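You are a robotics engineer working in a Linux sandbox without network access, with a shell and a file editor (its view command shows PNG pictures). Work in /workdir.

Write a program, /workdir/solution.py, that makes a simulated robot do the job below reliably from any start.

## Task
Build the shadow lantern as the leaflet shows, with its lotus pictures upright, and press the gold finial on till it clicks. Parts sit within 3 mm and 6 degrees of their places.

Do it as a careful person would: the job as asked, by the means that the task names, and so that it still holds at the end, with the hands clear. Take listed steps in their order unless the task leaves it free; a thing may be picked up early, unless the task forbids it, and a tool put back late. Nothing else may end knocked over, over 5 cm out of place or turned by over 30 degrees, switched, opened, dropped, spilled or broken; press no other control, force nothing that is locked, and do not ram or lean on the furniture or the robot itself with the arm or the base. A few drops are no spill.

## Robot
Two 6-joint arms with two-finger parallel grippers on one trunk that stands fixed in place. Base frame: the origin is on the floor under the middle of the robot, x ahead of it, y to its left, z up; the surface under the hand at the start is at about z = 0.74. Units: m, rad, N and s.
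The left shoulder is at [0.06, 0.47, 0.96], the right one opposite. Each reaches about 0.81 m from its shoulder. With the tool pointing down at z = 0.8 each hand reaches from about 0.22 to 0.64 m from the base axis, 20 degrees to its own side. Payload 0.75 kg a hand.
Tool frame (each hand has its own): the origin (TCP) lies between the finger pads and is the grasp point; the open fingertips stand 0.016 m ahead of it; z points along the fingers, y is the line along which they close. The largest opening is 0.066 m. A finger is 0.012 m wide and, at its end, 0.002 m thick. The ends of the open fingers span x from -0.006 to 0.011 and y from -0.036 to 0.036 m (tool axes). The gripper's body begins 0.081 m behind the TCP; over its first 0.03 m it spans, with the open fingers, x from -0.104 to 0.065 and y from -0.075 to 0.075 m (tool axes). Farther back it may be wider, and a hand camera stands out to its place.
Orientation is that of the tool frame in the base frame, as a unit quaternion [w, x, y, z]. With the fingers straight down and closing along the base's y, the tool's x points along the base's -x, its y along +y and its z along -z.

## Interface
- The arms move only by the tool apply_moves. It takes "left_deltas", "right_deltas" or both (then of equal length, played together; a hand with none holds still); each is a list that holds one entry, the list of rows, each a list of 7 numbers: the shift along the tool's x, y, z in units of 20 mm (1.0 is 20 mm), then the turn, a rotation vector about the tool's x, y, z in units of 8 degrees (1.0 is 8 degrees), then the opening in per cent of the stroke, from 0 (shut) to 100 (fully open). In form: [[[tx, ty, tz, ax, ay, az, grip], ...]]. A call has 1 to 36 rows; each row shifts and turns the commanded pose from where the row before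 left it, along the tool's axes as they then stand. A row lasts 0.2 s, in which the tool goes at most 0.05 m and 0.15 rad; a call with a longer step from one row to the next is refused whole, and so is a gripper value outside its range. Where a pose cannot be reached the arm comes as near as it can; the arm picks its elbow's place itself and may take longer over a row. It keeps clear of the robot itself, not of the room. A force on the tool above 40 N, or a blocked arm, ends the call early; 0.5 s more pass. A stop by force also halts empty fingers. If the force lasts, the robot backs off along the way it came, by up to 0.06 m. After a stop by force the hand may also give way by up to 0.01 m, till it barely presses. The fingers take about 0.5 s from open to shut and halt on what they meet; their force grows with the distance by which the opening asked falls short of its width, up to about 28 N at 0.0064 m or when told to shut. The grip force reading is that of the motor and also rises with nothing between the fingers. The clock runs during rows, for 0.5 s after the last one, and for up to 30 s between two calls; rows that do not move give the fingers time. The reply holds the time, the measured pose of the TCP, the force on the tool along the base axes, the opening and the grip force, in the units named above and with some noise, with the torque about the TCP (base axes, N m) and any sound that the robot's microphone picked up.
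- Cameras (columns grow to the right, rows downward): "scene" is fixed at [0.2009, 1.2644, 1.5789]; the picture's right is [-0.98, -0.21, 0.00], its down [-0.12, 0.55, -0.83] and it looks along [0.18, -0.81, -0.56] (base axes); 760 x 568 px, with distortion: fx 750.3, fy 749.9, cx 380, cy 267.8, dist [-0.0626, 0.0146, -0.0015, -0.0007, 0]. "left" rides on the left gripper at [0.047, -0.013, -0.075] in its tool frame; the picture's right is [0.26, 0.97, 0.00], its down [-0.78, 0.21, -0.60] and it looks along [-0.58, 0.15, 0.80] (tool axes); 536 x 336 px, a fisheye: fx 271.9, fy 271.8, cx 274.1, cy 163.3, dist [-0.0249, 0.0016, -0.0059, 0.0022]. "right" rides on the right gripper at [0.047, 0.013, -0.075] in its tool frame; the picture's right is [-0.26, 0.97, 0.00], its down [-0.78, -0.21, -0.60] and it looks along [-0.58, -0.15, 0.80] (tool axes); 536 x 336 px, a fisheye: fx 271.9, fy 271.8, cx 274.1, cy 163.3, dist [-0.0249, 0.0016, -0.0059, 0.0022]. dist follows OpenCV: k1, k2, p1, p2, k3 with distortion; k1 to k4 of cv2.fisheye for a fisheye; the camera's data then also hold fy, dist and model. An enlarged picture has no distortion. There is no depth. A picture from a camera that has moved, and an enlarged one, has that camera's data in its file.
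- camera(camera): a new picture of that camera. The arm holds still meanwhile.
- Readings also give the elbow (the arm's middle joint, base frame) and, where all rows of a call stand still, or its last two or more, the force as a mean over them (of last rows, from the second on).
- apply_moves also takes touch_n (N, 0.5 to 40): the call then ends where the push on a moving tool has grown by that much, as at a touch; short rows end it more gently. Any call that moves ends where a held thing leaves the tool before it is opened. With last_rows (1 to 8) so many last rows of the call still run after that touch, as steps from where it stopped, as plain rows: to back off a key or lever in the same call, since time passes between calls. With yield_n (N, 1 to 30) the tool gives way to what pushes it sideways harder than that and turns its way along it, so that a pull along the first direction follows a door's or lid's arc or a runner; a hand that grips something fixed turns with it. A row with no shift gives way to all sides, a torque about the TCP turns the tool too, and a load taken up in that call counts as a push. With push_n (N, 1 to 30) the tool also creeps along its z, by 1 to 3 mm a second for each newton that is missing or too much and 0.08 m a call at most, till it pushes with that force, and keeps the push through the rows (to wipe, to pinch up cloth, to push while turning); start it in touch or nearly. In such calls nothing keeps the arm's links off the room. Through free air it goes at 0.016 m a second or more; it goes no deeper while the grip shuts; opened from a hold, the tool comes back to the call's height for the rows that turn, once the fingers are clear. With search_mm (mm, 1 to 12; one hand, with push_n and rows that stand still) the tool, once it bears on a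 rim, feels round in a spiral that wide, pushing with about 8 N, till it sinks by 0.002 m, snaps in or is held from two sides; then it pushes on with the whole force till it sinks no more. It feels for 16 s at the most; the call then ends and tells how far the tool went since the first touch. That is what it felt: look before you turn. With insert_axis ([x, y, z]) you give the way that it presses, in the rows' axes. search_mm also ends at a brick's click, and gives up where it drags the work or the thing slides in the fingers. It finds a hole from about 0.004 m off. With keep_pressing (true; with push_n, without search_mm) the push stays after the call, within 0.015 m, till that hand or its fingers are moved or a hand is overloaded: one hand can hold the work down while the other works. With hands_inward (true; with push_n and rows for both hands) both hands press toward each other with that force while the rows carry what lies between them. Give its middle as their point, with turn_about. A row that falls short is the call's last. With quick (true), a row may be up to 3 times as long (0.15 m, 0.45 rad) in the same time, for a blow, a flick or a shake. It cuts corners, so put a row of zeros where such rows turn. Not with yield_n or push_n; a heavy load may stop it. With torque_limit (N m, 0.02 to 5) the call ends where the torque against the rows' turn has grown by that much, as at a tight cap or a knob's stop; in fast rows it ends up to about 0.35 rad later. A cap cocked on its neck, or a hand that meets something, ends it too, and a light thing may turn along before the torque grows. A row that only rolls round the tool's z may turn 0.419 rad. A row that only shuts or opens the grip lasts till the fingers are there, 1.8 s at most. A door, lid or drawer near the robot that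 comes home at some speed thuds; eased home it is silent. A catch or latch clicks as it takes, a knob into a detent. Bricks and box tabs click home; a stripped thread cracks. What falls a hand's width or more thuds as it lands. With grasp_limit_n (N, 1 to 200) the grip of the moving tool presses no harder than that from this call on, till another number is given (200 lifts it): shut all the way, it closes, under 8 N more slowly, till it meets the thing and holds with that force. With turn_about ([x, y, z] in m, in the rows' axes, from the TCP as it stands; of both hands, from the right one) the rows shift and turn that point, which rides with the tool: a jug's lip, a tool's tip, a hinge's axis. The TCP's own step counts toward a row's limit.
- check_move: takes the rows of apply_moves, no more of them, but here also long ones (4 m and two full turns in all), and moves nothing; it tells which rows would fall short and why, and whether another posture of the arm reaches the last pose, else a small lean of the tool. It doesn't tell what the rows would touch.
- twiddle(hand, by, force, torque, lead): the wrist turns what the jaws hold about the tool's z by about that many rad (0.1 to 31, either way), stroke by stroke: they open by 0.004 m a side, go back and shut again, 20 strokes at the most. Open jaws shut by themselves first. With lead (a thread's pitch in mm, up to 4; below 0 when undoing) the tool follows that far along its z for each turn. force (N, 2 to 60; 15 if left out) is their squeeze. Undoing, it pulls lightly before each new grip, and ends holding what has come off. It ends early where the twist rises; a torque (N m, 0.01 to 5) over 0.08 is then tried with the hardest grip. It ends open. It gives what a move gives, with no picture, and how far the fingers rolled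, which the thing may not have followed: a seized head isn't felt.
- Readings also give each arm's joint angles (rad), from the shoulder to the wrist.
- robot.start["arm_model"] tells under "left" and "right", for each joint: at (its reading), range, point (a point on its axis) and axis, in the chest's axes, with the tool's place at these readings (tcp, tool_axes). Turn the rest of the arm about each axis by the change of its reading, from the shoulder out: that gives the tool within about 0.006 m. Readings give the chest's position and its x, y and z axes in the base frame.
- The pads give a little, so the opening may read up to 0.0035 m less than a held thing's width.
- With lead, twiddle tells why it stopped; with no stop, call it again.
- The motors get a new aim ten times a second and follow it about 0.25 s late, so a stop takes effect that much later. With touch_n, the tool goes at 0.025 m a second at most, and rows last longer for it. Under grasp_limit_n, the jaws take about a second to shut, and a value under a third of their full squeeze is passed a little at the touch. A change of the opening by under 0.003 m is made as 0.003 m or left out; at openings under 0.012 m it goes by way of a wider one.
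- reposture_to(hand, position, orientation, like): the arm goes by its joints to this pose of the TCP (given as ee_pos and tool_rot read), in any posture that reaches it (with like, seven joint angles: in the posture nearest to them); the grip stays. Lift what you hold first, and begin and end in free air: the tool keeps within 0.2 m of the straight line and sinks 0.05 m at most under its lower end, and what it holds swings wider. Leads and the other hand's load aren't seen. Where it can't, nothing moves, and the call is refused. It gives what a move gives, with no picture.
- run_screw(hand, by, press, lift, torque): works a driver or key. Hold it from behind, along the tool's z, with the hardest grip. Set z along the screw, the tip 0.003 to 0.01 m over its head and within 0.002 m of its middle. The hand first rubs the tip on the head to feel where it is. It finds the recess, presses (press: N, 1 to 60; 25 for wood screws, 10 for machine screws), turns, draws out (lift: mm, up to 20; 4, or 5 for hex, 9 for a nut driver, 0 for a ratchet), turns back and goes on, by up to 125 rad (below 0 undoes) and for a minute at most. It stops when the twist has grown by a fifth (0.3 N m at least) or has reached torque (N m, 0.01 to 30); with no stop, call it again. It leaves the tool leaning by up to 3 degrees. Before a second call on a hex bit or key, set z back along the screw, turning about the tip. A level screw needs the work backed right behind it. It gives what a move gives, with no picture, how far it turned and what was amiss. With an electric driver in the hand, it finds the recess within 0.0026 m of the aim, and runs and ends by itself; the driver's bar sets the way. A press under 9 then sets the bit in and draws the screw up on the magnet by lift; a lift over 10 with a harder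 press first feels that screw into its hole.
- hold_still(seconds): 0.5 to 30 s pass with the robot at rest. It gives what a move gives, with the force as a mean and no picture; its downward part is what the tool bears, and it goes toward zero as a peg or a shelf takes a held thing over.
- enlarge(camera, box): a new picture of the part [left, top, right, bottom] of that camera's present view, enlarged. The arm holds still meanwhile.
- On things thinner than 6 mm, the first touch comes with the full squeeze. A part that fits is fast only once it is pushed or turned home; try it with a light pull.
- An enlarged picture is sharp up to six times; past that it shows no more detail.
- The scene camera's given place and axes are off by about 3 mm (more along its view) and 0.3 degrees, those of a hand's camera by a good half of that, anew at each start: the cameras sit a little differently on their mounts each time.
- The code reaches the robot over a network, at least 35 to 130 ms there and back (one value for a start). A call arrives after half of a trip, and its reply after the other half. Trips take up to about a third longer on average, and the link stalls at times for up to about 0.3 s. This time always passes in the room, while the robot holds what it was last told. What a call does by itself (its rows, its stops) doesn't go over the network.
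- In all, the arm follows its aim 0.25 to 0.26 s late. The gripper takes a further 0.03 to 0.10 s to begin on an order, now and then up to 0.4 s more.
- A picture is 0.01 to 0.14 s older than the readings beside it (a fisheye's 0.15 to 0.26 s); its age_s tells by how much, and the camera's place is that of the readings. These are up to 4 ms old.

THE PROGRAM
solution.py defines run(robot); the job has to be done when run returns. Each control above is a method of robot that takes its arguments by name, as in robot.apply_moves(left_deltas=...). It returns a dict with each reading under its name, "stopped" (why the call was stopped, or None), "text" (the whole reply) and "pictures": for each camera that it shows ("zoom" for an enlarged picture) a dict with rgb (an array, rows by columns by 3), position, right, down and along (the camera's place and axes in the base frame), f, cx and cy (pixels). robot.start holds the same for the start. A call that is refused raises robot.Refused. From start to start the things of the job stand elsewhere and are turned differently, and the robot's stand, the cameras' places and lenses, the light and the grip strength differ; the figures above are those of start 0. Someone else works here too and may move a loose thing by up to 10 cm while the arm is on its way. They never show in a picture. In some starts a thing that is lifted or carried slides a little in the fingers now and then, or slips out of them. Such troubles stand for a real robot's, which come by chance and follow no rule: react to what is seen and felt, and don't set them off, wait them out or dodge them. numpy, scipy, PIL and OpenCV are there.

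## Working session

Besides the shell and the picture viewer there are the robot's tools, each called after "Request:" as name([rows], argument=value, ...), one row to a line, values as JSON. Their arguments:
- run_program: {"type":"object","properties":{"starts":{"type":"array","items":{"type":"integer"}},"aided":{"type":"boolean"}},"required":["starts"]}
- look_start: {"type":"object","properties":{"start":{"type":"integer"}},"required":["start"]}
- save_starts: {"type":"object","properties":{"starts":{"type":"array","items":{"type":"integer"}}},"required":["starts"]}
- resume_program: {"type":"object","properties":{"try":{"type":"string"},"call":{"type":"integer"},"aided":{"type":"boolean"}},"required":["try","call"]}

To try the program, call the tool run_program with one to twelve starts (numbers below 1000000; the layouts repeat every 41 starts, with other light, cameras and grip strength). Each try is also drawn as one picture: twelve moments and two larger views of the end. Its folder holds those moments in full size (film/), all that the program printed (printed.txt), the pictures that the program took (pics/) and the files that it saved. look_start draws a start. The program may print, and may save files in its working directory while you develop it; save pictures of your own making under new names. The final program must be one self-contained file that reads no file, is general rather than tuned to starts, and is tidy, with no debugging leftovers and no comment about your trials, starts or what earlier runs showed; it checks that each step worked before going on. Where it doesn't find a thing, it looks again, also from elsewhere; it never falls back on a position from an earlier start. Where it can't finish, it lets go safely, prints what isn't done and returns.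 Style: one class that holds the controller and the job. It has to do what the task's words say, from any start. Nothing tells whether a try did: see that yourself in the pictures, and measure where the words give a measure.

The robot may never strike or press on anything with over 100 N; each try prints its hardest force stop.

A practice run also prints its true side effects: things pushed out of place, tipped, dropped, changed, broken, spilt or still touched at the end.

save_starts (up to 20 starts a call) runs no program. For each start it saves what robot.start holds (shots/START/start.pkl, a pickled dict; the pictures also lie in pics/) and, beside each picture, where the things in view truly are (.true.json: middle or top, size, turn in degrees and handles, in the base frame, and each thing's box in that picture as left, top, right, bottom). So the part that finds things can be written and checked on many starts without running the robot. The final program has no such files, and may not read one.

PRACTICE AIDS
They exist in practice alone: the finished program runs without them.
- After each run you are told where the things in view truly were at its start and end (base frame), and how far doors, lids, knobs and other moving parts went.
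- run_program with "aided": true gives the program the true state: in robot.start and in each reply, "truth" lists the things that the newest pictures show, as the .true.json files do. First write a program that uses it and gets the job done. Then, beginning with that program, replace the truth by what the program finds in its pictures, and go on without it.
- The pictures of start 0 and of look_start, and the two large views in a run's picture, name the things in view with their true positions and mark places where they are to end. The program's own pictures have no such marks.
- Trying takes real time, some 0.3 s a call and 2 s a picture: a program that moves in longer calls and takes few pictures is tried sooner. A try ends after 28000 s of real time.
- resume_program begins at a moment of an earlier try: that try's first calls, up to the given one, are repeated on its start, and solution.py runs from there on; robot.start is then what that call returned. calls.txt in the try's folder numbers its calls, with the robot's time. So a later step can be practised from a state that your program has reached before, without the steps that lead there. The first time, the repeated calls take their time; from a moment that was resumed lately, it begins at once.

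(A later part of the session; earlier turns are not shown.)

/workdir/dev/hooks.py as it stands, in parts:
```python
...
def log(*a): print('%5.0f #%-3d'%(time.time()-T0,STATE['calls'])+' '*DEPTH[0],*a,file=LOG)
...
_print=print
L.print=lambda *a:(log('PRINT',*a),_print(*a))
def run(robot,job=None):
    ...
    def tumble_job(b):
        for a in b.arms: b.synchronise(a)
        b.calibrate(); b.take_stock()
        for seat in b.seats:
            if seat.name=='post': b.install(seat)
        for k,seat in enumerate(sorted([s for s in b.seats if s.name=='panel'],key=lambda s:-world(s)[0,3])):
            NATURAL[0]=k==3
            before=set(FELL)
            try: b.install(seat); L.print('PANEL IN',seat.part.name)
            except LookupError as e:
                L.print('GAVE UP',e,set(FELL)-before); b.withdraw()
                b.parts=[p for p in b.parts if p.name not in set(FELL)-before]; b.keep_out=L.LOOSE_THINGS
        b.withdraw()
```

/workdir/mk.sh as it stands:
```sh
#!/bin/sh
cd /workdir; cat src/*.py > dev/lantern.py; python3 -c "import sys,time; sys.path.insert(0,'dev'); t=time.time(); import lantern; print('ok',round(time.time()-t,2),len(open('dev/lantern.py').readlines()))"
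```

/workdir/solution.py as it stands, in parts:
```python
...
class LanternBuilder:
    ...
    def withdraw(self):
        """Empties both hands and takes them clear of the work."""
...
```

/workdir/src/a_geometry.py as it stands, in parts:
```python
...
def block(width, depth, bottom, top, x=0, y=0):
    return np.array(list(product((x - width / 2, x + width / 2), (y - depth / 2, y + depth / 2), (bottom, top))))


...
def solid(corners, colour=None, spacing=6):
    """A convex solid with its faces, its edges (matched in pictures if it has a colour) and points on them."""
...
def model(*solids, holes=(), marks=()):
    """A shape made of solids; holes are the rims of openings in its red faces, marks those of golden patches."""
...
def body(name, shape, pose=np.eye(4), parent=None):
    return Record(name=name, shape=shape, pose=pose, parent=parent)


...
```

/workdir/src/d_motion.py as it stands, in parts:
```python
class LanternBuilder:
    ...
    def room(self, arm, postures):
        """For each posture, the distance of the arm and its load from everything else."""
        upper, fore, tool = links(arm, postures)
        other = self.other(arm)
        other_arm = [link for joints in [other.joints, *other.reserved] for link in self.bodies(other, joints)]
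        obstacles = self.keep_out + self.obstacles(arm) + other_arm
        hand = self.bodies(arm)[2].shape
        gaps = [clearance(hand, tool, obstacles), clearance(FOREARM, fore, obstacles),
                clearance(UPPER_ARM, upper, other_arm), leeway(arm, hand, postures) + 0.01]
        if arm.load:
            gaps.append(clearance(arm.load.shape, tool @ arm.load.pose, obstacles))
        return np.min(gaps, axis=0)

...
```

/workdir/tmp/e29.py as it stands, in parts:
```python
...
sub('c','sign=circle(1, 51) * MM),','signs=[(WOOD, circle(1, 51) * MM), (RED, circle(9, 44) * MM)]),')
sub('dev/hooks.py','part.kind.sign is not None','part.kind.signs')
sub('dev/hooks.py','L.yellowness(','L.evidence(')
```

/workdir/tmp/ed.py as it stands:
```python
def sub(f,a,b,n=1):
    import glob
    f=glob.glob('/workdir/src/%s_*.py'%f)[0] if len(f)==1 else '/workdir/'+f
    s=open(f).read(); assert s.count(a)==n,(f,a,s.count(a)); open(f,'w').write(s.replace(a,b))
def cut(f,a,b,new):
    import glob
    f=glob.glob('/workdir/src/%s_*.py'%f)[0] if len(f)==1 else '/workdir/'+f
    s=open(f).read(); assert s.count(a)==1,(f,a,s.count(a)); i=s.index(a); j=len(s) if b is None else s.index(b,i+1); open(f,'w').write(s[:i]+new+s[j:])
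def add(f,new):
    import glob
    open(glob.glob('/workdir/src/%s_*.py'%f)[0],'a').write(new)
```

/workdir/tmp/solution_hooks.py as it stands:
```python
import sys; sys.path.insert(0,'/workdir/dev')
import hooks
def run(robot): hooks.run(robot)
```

```bash
cd /workdir; grep -n "UNSURVEYED\|LOOSE_THINGS\|^LAYER\|LAYER =" src/*.py | cut -c1-200; sed -n 113,165p src/d_motion.py; sed -n 264,304p src/d_motion.py
```

```text
src/a_geometry.py:24:LAYER = TABLE + 0.065
src/c_kinds.py:5:LOOSE_THINGS = [body("loose things", model(solid(block(2000, 3000, 600, LAYER / MM, 500), spacing=3000)))]
src/c_kinds.py:6:UNSURVEYED = [body("unsurveyed table", model(solid(block(900, 2000, 600, 925, 620), spacing=3000))),
src/d_motion.py:11:        self.keep_out = UNSURVEYED
src/e_survey.py:186:                self.keep_out = LOOSE_THINGS
src/f_plan.py:48:        obstacles = LOOSE_THINGS + self.obstacles(part)
src/g_job.py:17:        self.keep_out = LOOSE_THINGS + [body("trace", part.shape, world(part))] * (part in self.things)
src/g_job.py:24:        self.keep_out = LOOSE_THINGS
    def route(self, arm, goal, margin):
        """The stops of a free way to a posture, or None."""
        ends = np.array([arm.wish, goal])
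        tools = forward(arm, ends)
        end_gaps = self.room(arm, ends)
        lifted = solve(arm, shift(z=np.array([[0.03], [0.07], [0.12], [0.18]])) @ tools).reshape(-1, 6)
        share = self.random.choice([0, 0.5, 1], (60, 1))
        raised = ends[0] + share * (goal - ends[0]) + self.random.normal([0, -0.35, 0.1, 0, 0, 0], 0.25, (60, 6))
        stops = np.vstack([lifted, raised, HOME])
        stops = np.vstack([ends, stops[np.isfinite(strain(stops))]])

        def free(postures):
            away = length(forward(arm, postures)[:, None, :3, 3] - tools[:, :3, 3])
            return self.room(arm, postures) >= np.minimum(margin, (0.8 * end_gaps - MM + 0.08 * away).min(1))

        if free(between(*ends)).all():
            return [goal]
        stops = stops[free(stops)]
        costs = length((stops[:, None] - stops) * [1, 1, 1, 0.4, 0.4, 0.2]) + 0.2
        costs[0, 1] = 0
        cleared = set()
        for _ in range(80):
            before = dijkstra(costs, indices=0, return_predecessors=True)[1]
            if before[1] < 0:
                break
            chain = [1]
            while chain[0]:
                chain.insert(0, before[chain[0]])
            for leg in zip(chain, chain[1:]):
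                if leg not in cleared and not free(between(*stops[list(leg)])).all():
                    costs[leg] = 0
                    break
                cleared.add(leg)
            else:
                return list(stops[chain[1:]])
        return None

    def travel(self, arm, goal, pause=0):
        """Takes the arm to a posture on a free way; tells whether there was one."""
        stops = self.route(arm, goal, 0.02) or self.route(arm, goal, 0.01)
        if stops:
            arm.lag[:] = 0
            self.follow(arm, np.vstack([paced(arm, *leg) for leg in zip([arm.wish] + stops, stops)]), pause)
        return bool(stops)

    def reach(self, arm, joints):
        if not self.travel(arm, joints):
            raise RuntimeError(f"the {arm.name} arm has no free way")

    def park(self, arm):
        if np.abs(arm.wish - HOME).max() > 0.1:
            self.reach(arm, HOME)

    def vantage(self, arm, points, distance, slopes, merit=None, ignored=()):
        """Takes the hand camera where it sees the points from about a distance, at a slope from the vertical within
        a range of degrees; merit rates the candidate cameras and postures. Tells whether it got there."""
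        if not arm.load:
            self.open_fingers(arm, OPEN)
        limits = np.array([(-180, 180), slopes, (-180, 180), (-22, -6)]) * DEGREE
        bearings, tilts, rolls, dips = self.random.uniform(*limits.T, (6000, 4)).T
        ranges = self.random.uniform(1, 1.4, len(dips))
        cameras = (shift(*points.mean(0)) @ turn(Z, bearings) @ turn(Y, np.pi - tilts) @ shift(z=-distance * ranges)
                   @ turn(Z, rolls) @ turn(X, dips))
        postures = solve(arm, cameras @ inverse(arm.mount))
        costs = 0.3 * strain(postures) + 2 * ranges + 0.25 * length(postures - arm.wish)
        usable = np.isfinite(costs)
        if not usable.any():
            return False
        cameras, postures, costs = cameras[usable], postures[usable], costs[usable]
        costs += 6 * cut_off(arm, cameras, points).mean(1) - (merit(cameras, postures) if merit else 0)
        best = []
        for batch in np.array_split(np.argsort(costs), len(costs) // 150 + 1):
            if len(best) < 60:
                best.extend(batch[self.room(arm, postures[batch]) > 0.025])
        best = np.array(best[:60], int)
        blockers = [thing for thing in self.things if thing not in ignored] + self.bodies(self.other(arm))
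        costs[best] += [6 * hidden(cameras[k, :3, 3], points, blockers).mean() for k in best]
        return any(self.travel(arm, postures[k], pause=2) for k in best[np.argsort(costs[best])][:4])

    def look_round(self, arm, focus, frame, distance, slopes, count, ignored, facing=None):
        """Pictures of the frame points from different sides, taken where the focus points are in plain view and
        a plane with the normal facing is not seen edge on."""
        views, earlier = [], []

        def merit(cameras, postures):
            slants = 1 if facing is None else np.abs(directions(cameras[:, :3, 3], focus.mean(0))[:, 0] @ facing)
            return novelty(arm, focus.mean(0), earlier, cameras, postures) + 2 * ramp(slants, 0.15, 0.6)

        for _ in range(count):
            if self.vantage(arm, focus, distance, slopes, merit, ignored):
                earlier.append(arm.joints)
                views.append(self.snap(arm, frame))
        return views
```

```bash
cd /workdir/tmp; sed -n 1,10p ../src/c_kinds.py; sed -n 54,70p ../src/d_motion.py; grep -n "Record = \|^Record" ../src/*.py; cat > e41.py <<'EOF'
from ed import *
sub('c','''UNSURVEYED = [''','''TALL_THINGS = [body("tall things", model(solid(block(900, 2000, 600, 890, 620), spacing=3000)))]
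UNSURVEYED = [''')
sub('d','''        obstacles = self.keep_out + self.obstacles(arm) + other_arm
''','''        may_stand_anywhere = any(part.kind.slender and part not in self.things for part in self.parts)
        obstacles = self.keep_out + TALL_THINGS * may_stand_anywhere + self.obstacles(arm) + other_arm
''')
EOF
python3 e41.py; cd ..; ./mk.sh; awk '/DROP edge panel 3/{on=1} on' runs/063_start1267/log.txt | head -75 | grep -v "enlarge\|vantage\|follow right" | sed 's/^ *[0-9]* //; s/  */ /g; s/dq \[[^]]*\]//' | cut -c1-150 | tail -32
```

```text
# Helpers for looking.

LOOSE_THINGS = [body("loose things", model(solid(block(2000, 3000, 600, LAYER / MM, 500), spacing=3000)))]
UNSURVEYED = [body("unsurveyed table", model(solid(block(900, 2000, 600, 925, 620), spacing=3000))),
              body("unsurveyed back", model(solid(block(500, 2000, 600, 1020, 830), spacing=3000))),
              body("unsurveyed side", NEXT_WORK_PLACE, shift(0, 0.19, 0.04))]


    def obstacles(self, *ignored):
        fixed = [*FURNITURE, body("next work place", NEXT_WORK_PLACE, shift(y=max(self.base.pose[Y, 3], 0.08)))]
        return fixed + [thing for thing in self.things if not any(rides_on(thing, x) for x in ignored)]

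    def room(self, arm, postures):
        """For each posture, the distance of the arm and its load from everything else."""
        upper, fore, tool = links(arm, postures)
        other = self.other(arm)
        other_arm = [link for joints in [other.joints, *other.reserved] for link in self.bodies(other, joints)]
        obstacles = self.keep_out + self.obstacles(arm) + other_arm
        hand = self.bodies(arm)[2].shape
        gaps = [clearance(hand, tool, obstacles), clearance(FOREARM, fore, obstacles),
                clearance(UPPER_ARM, upper, other_arm), leeway(arm, hand, postures) + 0.01]
        if arm.load:
            gaps.append(clearance(arm.load.shape, tool @ arm.load.pose, obstacles))
        return np.min(gaps, axis=0)

ok 0.48 1894
#298 follow left a(7, 6) -> None  e [-1.8 0.4 -2.4] w 2.9 F [ 0.8 0.2 -3.5] ----++ 
#301 follow left a(13, 6) -> None  e [-1.5 -1. 0.6] w 2.9 F [ 0.7 -1.2 -2.9] +---++ 
#306 locate [v94,v95] list5 -> 0.896 cpu 1.2
#306 locate [v94,v95] list5 -> 0.893 cpu 0.5
#306 relocate base -> None [504.8 62.3 740. ] ax[-0. 0.] yaw -65.1 cpu 1.9
#306 CHECKPOINT recovered
#306 plan panel 3 panel -> rec cost 1.1 left panel tool z [0.21, -0.45, -0.87] 
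#306 > place left rec
#308 follow left a(15, 6) -> None  e [-0.9 0.3 2.9] w 2.9 F [-8.4 5. -2.6] -+---+ 
#309 follow left [[-0.55, 0.62, 0.82, -0.29, 1.27, 0.61]] -> None  e [-0.1 -1. 5.8] w 2.9 F [ 8.8 -4.9 4.4] --+--+ 
#314 locate [v96,v97,v98] list5 -> 0.852 cpu 1.0
#314 locate [v96,v97,v98] [panel 3] -> 0.0922 cpu 0.5
#314 locate [v96,v97,v98] [panel 3] -> 0.5 cpu 0.9
#314 agree panel 3 0.53 ['v96', 'v97', 'v98']
#314 agree base 0.80 ['v96', 'v97', 'v98']
#314 sight_load left panel -> True inhand [117.2 -0.3 39.5] ax[-56.8 0.2] rel [-104.3 -0.7 183.8] ax[52.7 -0. ] base [504.7 62.5 740. ] yaw -65.23 min
#315 follow left a(23, 6) -> None  e [1.8 1.9 4.8] w 2.9 F [1.4 0.4 4.2] +++-++ 
#320 locate [v99,v100,v101] list5 -> 0.76 cpu 1.0
#320 locate [v99,v100,v101] [panel 3] -> 0.064 cpu 0.6
#320 locate [v99,v100,v101] [panel 3] -> 0.612 cpu 0.9
#320 agree panel 3 0.56 ['v99', 'v100', 'v101']
#320 agree base 0.76 ['v99', 'v100', 'v101']
#320 sight_load left panel -> True inhand [ 98.5 1.6 -59. ] ax[-26.6 -0.4] rel [-102. 9.1 161.4] ax[46.4 -2.3] base [505. 61.2 740. ] yaw -65.29 mine-
#321 follow left a(18, 6) -> None  e [-0.5 -0. 3. ] w 2.9 F [-5.1 2.2 3. ] -+--+- 
#326 locate [v102,v103,v104] list5 -> 0.867 cpu 1.1
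#326 locate [v102,v103,v104] [panel 3] -> 0.674 cpu 0.6
#326 agree panel 3 0.67 ['v102', 'v103', 'v104']
#326 agree base 0.87 ['v102', 'v103', 'v104']
#326 sight_load left panel -> True inhand [ 73.7 1. -85. ] ax[-8.4 -0.2] rel [-35.8 -3.6 144. ] ax[18.4 0.5] base [507.2 60. 740. ] yaw -66.44 mine-tr
#327 MOVED lantern base [ 5. -3. 0.] -2.0
#327 follow left a(7, 6) -> None  e [0.2 5.2 5.2] w 2.9 F [-7.9 6. 3.3] -+---- 
#332 locate [v105,v106,v107] list5 -> 0.774 cpu 1.2
```

```bash
cd /workdir/tmp; cat > e42.py <<'EOF'
from ed import *
sub('d','''        """For each posture, the distance of the arm and its load from everything else."""''','''        """For each posture, the distance of the arm and its load from everything else. While a long part is lost,
        it may be standing upright anywhere."""''')
sub('d','''        may_stand_anywhere = any(part''','''        lost = any(part''')
sub('d','TALL_THINGS * may_stand_anywhere','TALL_THINGS * lost')
sub('dev/hooks.py','NATURAL[0]=k==3','NATURAL[0]=True')
sub('dev/hooks.py','''L.print=lambda *a:(log('PRINT',*a),_print(*a))''','''LAST=[None]
L.print=lambda *a:(log('PRINT',*a),a!=LAST[0] and _print(*a),LAST.__setitem__(0,a))''')
sub('dev/hooks.py','''b.keep_out=L.LOOSE_THINGS
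        b.withdraw()''','''b.keep_out=L.LOOSE_THINGS
                if len(b.parts)<12: break
        b.withdraw()''')
EOF
python3 e42.py; cd ..; ./mk.sh; cp tmp/solution_hooks.py solution.py
```

```text
ok 0.38 1895
```

Request:
run_program(starts=[1232,1236,1244,1254,1264,1267], aided=true)

```text
start 1232: the program ran to its end; ended at 2179 s after 951 calls; force stops 0; side effects: none; picture: runs/064_start1232/film.png
truly, at the start (base frame, m): lantern base middle [0.447, 0.051, 0.799], turned -93.0 degrees; lantern post middle [0.499, 0.44, 0.827], turned -97.0 degrees; lantern post middle [0.491, 0.381, 0.827], turned -97.0 degrees; lantern post middle [0.484, 0.321, 0.827], turned -97.0 degrees; lantern post middle [0.476, 0.262, 0.827], turned -97.0 degrees; lantern roof middle [0.357, 0.494, 0.776], turned -96.0 degrees; lotus panel middle [0.428, -0.116, 0.809], turned -89.0 degrees; lotus panel middle [0.431, -0.248, 0.809], turned -89.0 degrees; lotus panel middle [0.498, -0.114, 0.809], turned -89.0 degrees; lotus panel middle [0.501, -0.246, 0.809], turned -89.0 degrees; battery tea light middle [0.36, -0.231, 0.773], turned 122.0 degrees; battery tea light middle [0.317, -0.007, 0.764], turned -158.0 degrees; shadow drum middle [0.669, -0.227, 0.768], turned -172.0 degrees; lantern finial middle [0.345, 0.241, 0.761], turned -50.0 degrees; lantern panel board middle [0.386, -0.183, 0.753], turned -89.0 degrees; lantern post board middle [0.383, 0.364, 0.753], turned -97.0 degrees
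truly, at the end (base frame, m): lantern base middle [0.447, 0.051, 0.799], turned -93.0 degrees; lantern post middle [0.499, -0.007, 0.825], turned -3.0 degrees; lantern post middle [0.389, -0.001, 0.825], turned 177.0 degrees; lantern post middle [0.394, 0.108, 0.825], turned -93.0 degrees; lantern post middle [0.505, 0.103, 0.825], turned -93.0 degrees; lantern roof middle [0.357, 0.494, 0.776], turned -96.0 degrees; lotus panel middle [0.32, -0.239, 0.777], turned 10.0 degrees; lotus panel middle [0.375, -0.406, 0.742], turned -2.0 degrees; lotus panel middle [0.498, -0.114, 0.809], turned -89.0 degrees; lotus panel middle [0.45, 0.106, 0.827], turned -3.0 degrees; battery tea light middle [0.36, -0.23, 0.773], turned 122.0 degrees; battery tea light middle [0.317, -0.007, 0.764], turned -158.0 degrees; shadow drum middle [0.669, -0.227, 0.768], turned -172.0 degrees; lantern finial middle [0.345, 0.241, 0.761], turned -50.0 degrees; lantern post board middle [0.383, 0.364, 0.753], turned -97.0 degrees; cake box leaflet middle [0.33, -0.751, 0.873], turned 0.0 degrees
Trying again, since the right arm was halted: the panel 3 has slipped out.
Trying again, since there is no way to bring the panel 3 to its place.
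GAVE UP the panel 3 could not be put in its place {'panel 3'}
Trying again, since it was not dropped.
Trying again, since the panel 4 was not seen clearly.
PANEL IN panel 4
Trying again, since the right arm was halted: the panel 1 has slipped out.
GAVE UP not everything was found on the table {'panel 1'}

start 1236: the program ran to its end; ended at 1738 s after 793 calls; force stops 0; side effects: none; picture: runs/064_start1236/film.png
truly, at the start (base frame, m): lantern base middle [0.397, 0.174, 0.799], turned -91.0 degrees; lantern post middle [0.501, 0.534, 0.827], turned -97.0 degrees; lantern post middle [0.494, 0.474, 0.827], turned -97.0 degrees; lantern post middle [0.487, 0.415, 0.827], turned -97.0 degrees; lantern post middle [0.479, 0.355, 0.827], turned -97.0 degrees; lantern roof middle [0.363, 0.565, 0.776], turned -92.0 degrees; lotus panel middle [0.443, -0.024, 0.809], turned -90.0 degrees; lotus panel middle [0.443, -0.156, 0.809], turned -90.0 degrees; lotus panel middle [0.513, -0.024, 0.809], turned -90.0 degrees; lotus panel middle [0.513, -0.156, 0.809], turned -90.0 degrees; battery tea light middle [0.338, -0.252, 0.764], turned 31.0 degrees; battery tea light middle [0.503, -0.25, 0.764], turned -6.0 degrees; shadow drum middle [0.254, 0.033, 0.774], turned 95.0 degrees; lantern panel board middle [0.4, -0.09, 0.753], turned -90.0 degrees; lantern post board middle [0.386, 0.457, 0.753], turned -97.0 degrees; shadow lantern leaflet middle [0.702, 0.21, 0.873], turned -93.0 degrees
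truly, at the end (base frame, m): lantern base middle [0.396, 0.174, 0.799], turned -91.0 degrees; lantern post middle [0.452, 0.228, 0.825], turned -90.0 degrees; lantern post middle [0.342, 0.23, 0.825], turned -91.0 degrees; lantern post middle [0.45, 0.119, 0.825], turned -90.0 degrees; lantern post middle [0.34, 0.121, 0.825], turned 179.0 degrees; lantern roof middle [0.363, 0.565, 0.776], turned -92.0 degrees; lotus panel middle [0.396, 0.12, 0.827], turned 0.0 degrees; lotus panel middle [0.452, 0.173, 0.827], turned -91.0 degrees; lotus panel middle [0.341, 0.175, 0.827], turned -90.0 degrees; lotus panel middle [0.397, 0.229, 0.827], turned -1.0 degrees; battery tea light middle [0.338, -0.252, 0.764], turned 31.0 degrees; battery tea light middle [0.503, -0.25, 0.764], turned -6.0 degrees; shadow drum middle [0.234, 0.031, 0.775], turned 81.0 degrees; lantern finial middle [0.56, 0.485, 0.751], turned 84.0 degrees; cake box leaflet middle [0.33, -0.651, 0.873], turned 0.0 degrees; lantern post board middle [0.386, 0.457, 0.753], turned -97.0 degrees
Trying again, since the right arm was halted: the panel 3 has slipped out.
Trying again, since the panel 3 has been moved.
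PANEL IN panel 3
Trying again, since the right arm was halted: the panel 4 has slipped out.
PANEL IN panel 4
Trying again, since the left arm was halted: the panel 1 has slipped out.
PANEL IN panel 1
Trying again, since the left arm was halted: the panel 2 has slipped out.
PANEL IN panel 2

start 1244: the program ran to its end; ended at 1781 s after 800 calls; force stops 0; side effects: none; picture: runs/064_start1244/film.png
truly, at the start (base frame, m): lantern base middle [0.408, 0.057, 0.799], turned -88.0 degrees; lantern post middle [0.444, 0.391, 0.827], turned -93.0 degrees; lantern post middle [0.441, 0.331, 0.827], turned -93.0 degrees; lantern post middle [0.438, 0.271, 0.827], turned -93.0 degrees; lantern post middle [0.436, 0.211, 0.827], turned -93.0 degrees; lantern roof middle [0.294, 0.446, 0.776], turned -41.0 degrees; lotus panel middle [0.394, -0.173, 0.809], turned -96.0 degrees; lotus panel middle [0.379, -0.304, 0.809], turned -96.0 degrees; lotus panel middle [0.464, -0.18, 0.809], turned -96.0 degrees; lotus panel middle [0.449, -0.312, 0.809], turned -96.0 degrees; battery tea light middle [0.221, 0.026, 0.764], turned -30.0 degrees; battery tea light middle [0.223, -0.37, 0.764], turned -20.0 degrees; shadow drum middle [0.22, -0.141, 0.778], turned -25.0 degrees; lantern finial middle [0.202, -0.055, 0.751], turned -149.0 degrees; lantern panel board middle [0.344, -0.233, 0.753], turned -96.0 degrees; lantern post board middle [0.335, 0.306, 0.753], turned -93.0 degrees
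truly, at the end (base frame, m): lantern base middle [0.408, 0.057, 0.799], turned -88.0 degrees; lantern post middle [0.465, 0.003, 0.825], turned -88.0 degrees; lantern post middle [0.355, 0.0, 0.825], turned -179.0 degrees; lantern post middle [0.352, 0.11, 0.825], turned -178.0 degrees; lantern post middle [0.462, 0.113, 0.825], turned -88.0 degrees; lantern roof middle [0.294, 0.446, 0.776], turned -41.0 degrees; lotus panel middle [0.345, -0.072, 0.761], turned -175.0 degrees; lotus panel middle [0.464, 0.059, 0.827], turned -88.0 degrees; lotus panel middle [0.353, 0.054, 0.827], turned -88.0 degrees; lotus panel middle [0.411, 0.002, 0.827], turned -178.0 degrees; battery tea light middle [0.221, 0.026, 0.764], turned -30.0 degrees; battery tea light middle [0.223, -0.37, 0.764], turned -20.0 degrees; shadow drum middle [0.218, -0.138, 0.778], turned -27.0 degrees; lantern finial middle [0.202, -0.055, 0.751], turned -149.0 degrees; lantern post board middle [0.335, 0.306, 0.753], turned -93.0 degrees
Trying again, since the right arm was halted: the panel 3 has slipped out.
PANEL IN panel 3
Trying again, since the right arm was halted: the panel 4 has slipped out.
PANEL IN panel 4
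Trying again, since the left arm was halted: the panel 1 has slipped out.
Trying again, since there is no way to bring the panel 1 to its place.
GAVE UP the panel 1 could not be put in its place {'panel 1'}
Trying again, since the right arm was halted: the panel 2 has slipped out.
PANEL IN panel 2

start 1254: the program ran to its end; ended at 4471 s after 2096 calls; force stops 0; side effects: none; picture: runs/064_start1254/film.png
truly, at the start (base frame, m): lantern base middle [0.479, 0.061, 0.799], turned -88.0 degrees; lantern post middle [0.544, 0.425, 0.827], turned -87.0 degrees; lantern post middle [0.548, 0.366, 0.827], turned -87.0 degrees; lantern post middle [0.552, 0.306, 0.827], turned -87.0 degrees; lantern post middle [0.555, 0.246, 0.827], turned -87.0 degrees; lantern roof middle [0.377, 0.445, 0.776], turned 33.0 degrees; lotus panel middle [0.497, -0.214, 0.809], turned -91.0 degrees; lotus panel middle [0.496, -0.346, 0.809], turned -91.0 degrees; lotus panel middle [0.567, -0.214, 0.809], turned -91.0 degrees; lotus panel middle [0.566, -0.346, 0.809], turned -91.0 degrees; battery tea light middle [0.314, -0.243, 0.773], turned 171.0 degrees; battery tea light middle [0.404, -0.387, 0.773], turned -180.0 degrees; shadow drum middle [0.326, -0.322, 0.778], turned 51.0 degrees; lantern finial middle [0.369, 0.087, 0.751], turned -40.0 degrees; lantern panel board middle [0.453, -0.279, 0.753], turned -91.0 degrees; lantern post board middle [0.445, 0.329, 0.753], turned -87.0 degrees
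truly, at the end (base frame, m): lantern base middle [0.48, 0.06, 0.799], turned -88.0 degrees; lantern post middle [0.537, 0.007, 0.825], turned -88.0 degrees; lantern post middle [0.427, 0.002, 0.825], turned -178.0 degrees; lantern post middle [0.423, 0.112, 0.825], turned -177.0 degrees; lantern post middle [0.532, 0.117, 0.825], turned -88.0 degrees; lantern roof middle [0.377, 0.445, 0.776], turned 33.0 degrees; lotus panel middle [0.426, -0.215, 0.752], turned -90.0 degrees; lotus panel middle [0.535, 0.062, 0.827], turned -88.0 degrees; lotus panel middle [0.567, -0.214, 0.809], turned -91.0 degrees; lotus panel middle [0.5, -0.345, 0.768], turned -91.0 degrees; battery tea light middle [0.314, -0.243, 0.773], turned 171.0 degrees; battery tea light middle [0.404, -0.387, 0.773], turned -180.0 degrees; shadow drum middle [0.326, -0.322, 0.778], turned 51.0 degrees; lantern finial middle [0.369, 0.087, 0.751], turned -40.0 degrees
Trying again, since the right arm was halted: the panel 3 has slipped out.
PANEL IN panel 3
Trying again, since the right arm was halted: the panel 1 has slipped out.
Trying again, since there is no way to bring the panel 1 to its place.
GAVE UP the panel 1 could not be put in its place {'panel 1'}
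Trying again, since the right arm was halted: the panel 4 has slipped out.
Trying again, since there is no way to bring the panel 4 to its place.
Trying again, since the right arm has no free way.
Trying again, since there is no way to bring the panel 4 to its place.
GAVE UP not everything was found on the table {'panel 4'}

start 1264: the program ran to its end; ended at 1680 s after 779 calls; force stops 0; side effects: none; picture: runs/064_start1264/film.png
truly, at the start (base frame, m): lantern base middle [0.408, 0.195, 0.799], turned -79.0 degrees; lantern post middle [0.509, 0.528, 0.827], turned -96.0 degrees; lantern post middle [0.503, 0.469, 0.827], turned -96.0 degrees; lantern post middle [0.497, 0.409, 0.827], turned -96.0 degrees; lantern post middle [0.491, 0.349, 0.827], turned -96.0 degrees; lantern roof middle [0.332, 0.413, 0.776], turned 2.0 degrees; lotus panel middle [0.446, -0.017, 0.809], turned -90.0 degrees; lotus panel middle [0.447, -0.149, 0.809], turned -90.0 degrees; lotus panel middle [0.516, -0.016, 0.809], turned -90.0 degrees; lotus panel middle [0.517, -0.148, 0.809], turned -90.0 degrees; battery tea light middle [0.27, 0.086, 0.764], turned 148.0 degrees; battery tea light middle [0.556, -0.247, 0.764], turned 158.0 degrees; shadow drum middle [0.358, -0.131, 0.778], turned 135.0 degrees; lantern finial middle [0.537, 0.262, 0.751], turned 102.0 degrees; lantern panel board middle [0.403, -0.083, 0.753], turned -90.0 degrees; lantern post board middle [0.396, 0.449, 0.753], turned -96.0 degrees
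truly, at the end (base frame, m): lantern base middle [0.408, 0.195, 0.799], turned -79.0 degrees; lantern post middle [0.451, 0.259, 0.826], turned -79.0 degrees; lantern post middle [0.364, 0.13, 0.825], turned -169.0 degrees; lantern post middle [0.472, 0.151, 0.825], turned -169.0 degrees; lantern post middle [0.343, 0.238, 0.825], turned -169.0 degrees; lantern roof middle [0.332, 0.413, 0.776], turned 2.0 degrees; lotus panel middle [0.367, 0.055, 0.762], turned -157.0 degrees; lotus panel middle [0.462, 0.206, 0.827], turned -79.0 degrees; lotus panel middle [0.516, -0.016, 0.809], turned -90.0 degrees; lotus panel middle [0.461, -0.292, 0.742], turned -2.0 degrees; battery tea light middle [0.27, 0.086, 0.764], turned 148.0 degrees; battery tea light middle [0.556, -0.247, 0.764], turned 158.0 degrees; shadow drum middle [0.357, -0.131, 0.778], turned 135.0 degrees; lantern finial middle [0.537, 0.262, 0.751], turned 102.0 degrees; cake box leaflet middle [0.33, -0.651, 0.873], turned 0.0 degrees; lantern post board middle [0.396, 0.449, 0.753], turned -96.0 degrees
Trying again, since the left arm was halted: the panel 3 has slipped out.
PANEL IN panel 3
Trying again, since the right arm was halted: the panel 4 has slipped out.
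Trying again, since there is no way to bring the panel 4 to its place.
GAVE UP the panel 4 could not be put in its place {'panel 4'}
Trying again, since the left arm was halted: the panel 1 has slipped out.
Trying again, since there is no way to bring the panel 1 to its place.
GAVE UP the panel 1 could not be put in its place {'panel 1'}

start 1267: the program ran to its end; ended at 1955 s after 855 calls; force stops 0; side effects: none; picture: runs/064_start1267/film.png
truly, at the start (base frame, m): lantern base middle [0.497, 0.061, 0.799], turned -65.0 degrees; lantern post middle [0.551, 0.426, 0.827], turned -87.0 degrees; lantern post middle [0.554, 0.366, 0.827], turned -87.0 degrees; lantern post middle [0.557, 0.306, 0.827], turned -87.0 degrees; lantern post middle [0.56, 0.246, 0.827], turned -87.0 degrees; lantern roof middle [0.379, 0.384, 0.776], turned 152.0 degrees; lotus panel middle [0.494, -0.212, 0.809], turned -94.0 degrees; lotus panel middle [0.483, -0.343, 0.809], turned -94.0 degrees; lotus panel middle [0.563, -0.217, 0.809], turned -94.0 degrees; lotus panel middle [0.553, -0.349, 0.809], turned -94.0 degrees; battery tea light middle [0.451, -0.423, 0.764], turned -14.0 degrees; battery tea light middle [0.317, -0.429, 0.755], turned 172.0 degrees; shadow drum middle [0.378, -0.146, 0.778], turned 161.0 degrees; lantern finial middle [0.3, 0.031, 0.751], turned -166.0 degrees; lantern panel board middle [0.445, -0.274, 0.753], turned -94.0 degrees; lantern post board middle [0.451, 0.331, 0.753], turned -87.0 degrees
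truly, at the end (base frame, m): lantern base middle [0.498, 0.061, 0.799], turned -65.0 degrees; lantern post middle [0.571, 0.035, 0.825], turned -65.0 degrees; lantern post middle [0.472, -0.012, 0.825], turned -65.0 degrees; lantern post middle [0.425, 0.088, 0.825], turned -155.0 degrees; lantern post middle [0.524, 0.134, 0.825], turned -155.0 degrees; lantern roof middle [0.379, 0.384, 0.776], turned 152.0 degrees; lotus panel middle [0.521, 0.011, 0.827], turned -155.0 degrees; lotus panel middle [0.547, 0.085, 0.827], turned -65.0 degrees; lotus panel middle [0.478, -0.102, 0.748], turned -154.0 degrees; lotus panel middle [0.634, -0.357, 0.748], turned -87.0 degrees; battery tea light middle [0.451, -0.423, 0.764], turned -14.0 degrees; battery tea light middle [0.317, -0.429, 0.755], turned 172.0 degrees; shadow drum middle [0.378, -0.146, 0.778], turned 161.0 degrees; lantern finial middle [0.3, 0.031, 0.751], turned -166.0 degrees
Trying again, since the right arm was halted: the panel 3 has slipped out.
PANEL IN panel 3
Trying again, since the right arm was halted: the panel 1 has slipped out.
PANEL IN panel 1
Trying again, since the right arm was halted: the panel 4 has slipped out.
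Trying again, since there is no way to bring the panel 4 to its place.
GAVE UP the panel 4 could not be put in its place {'panel 4'}
Trying again, since the right arm was halted: the panel 2 has slipped out.
Trying again, since there is no way to bring the panel 2 to its place.
GAVE UP the panel 2 could not be put in its place {'panel 2'}
```

```bash
cd /workdir; cp dev/lantern.py solution.py; awk 'length>120' solution.py | wc -l; mkdir -p backup/065; cp solution.py backup/065/; cp -r src backup/065/; grep -c "^import hooks" solution.py
```

```text
0
0
```

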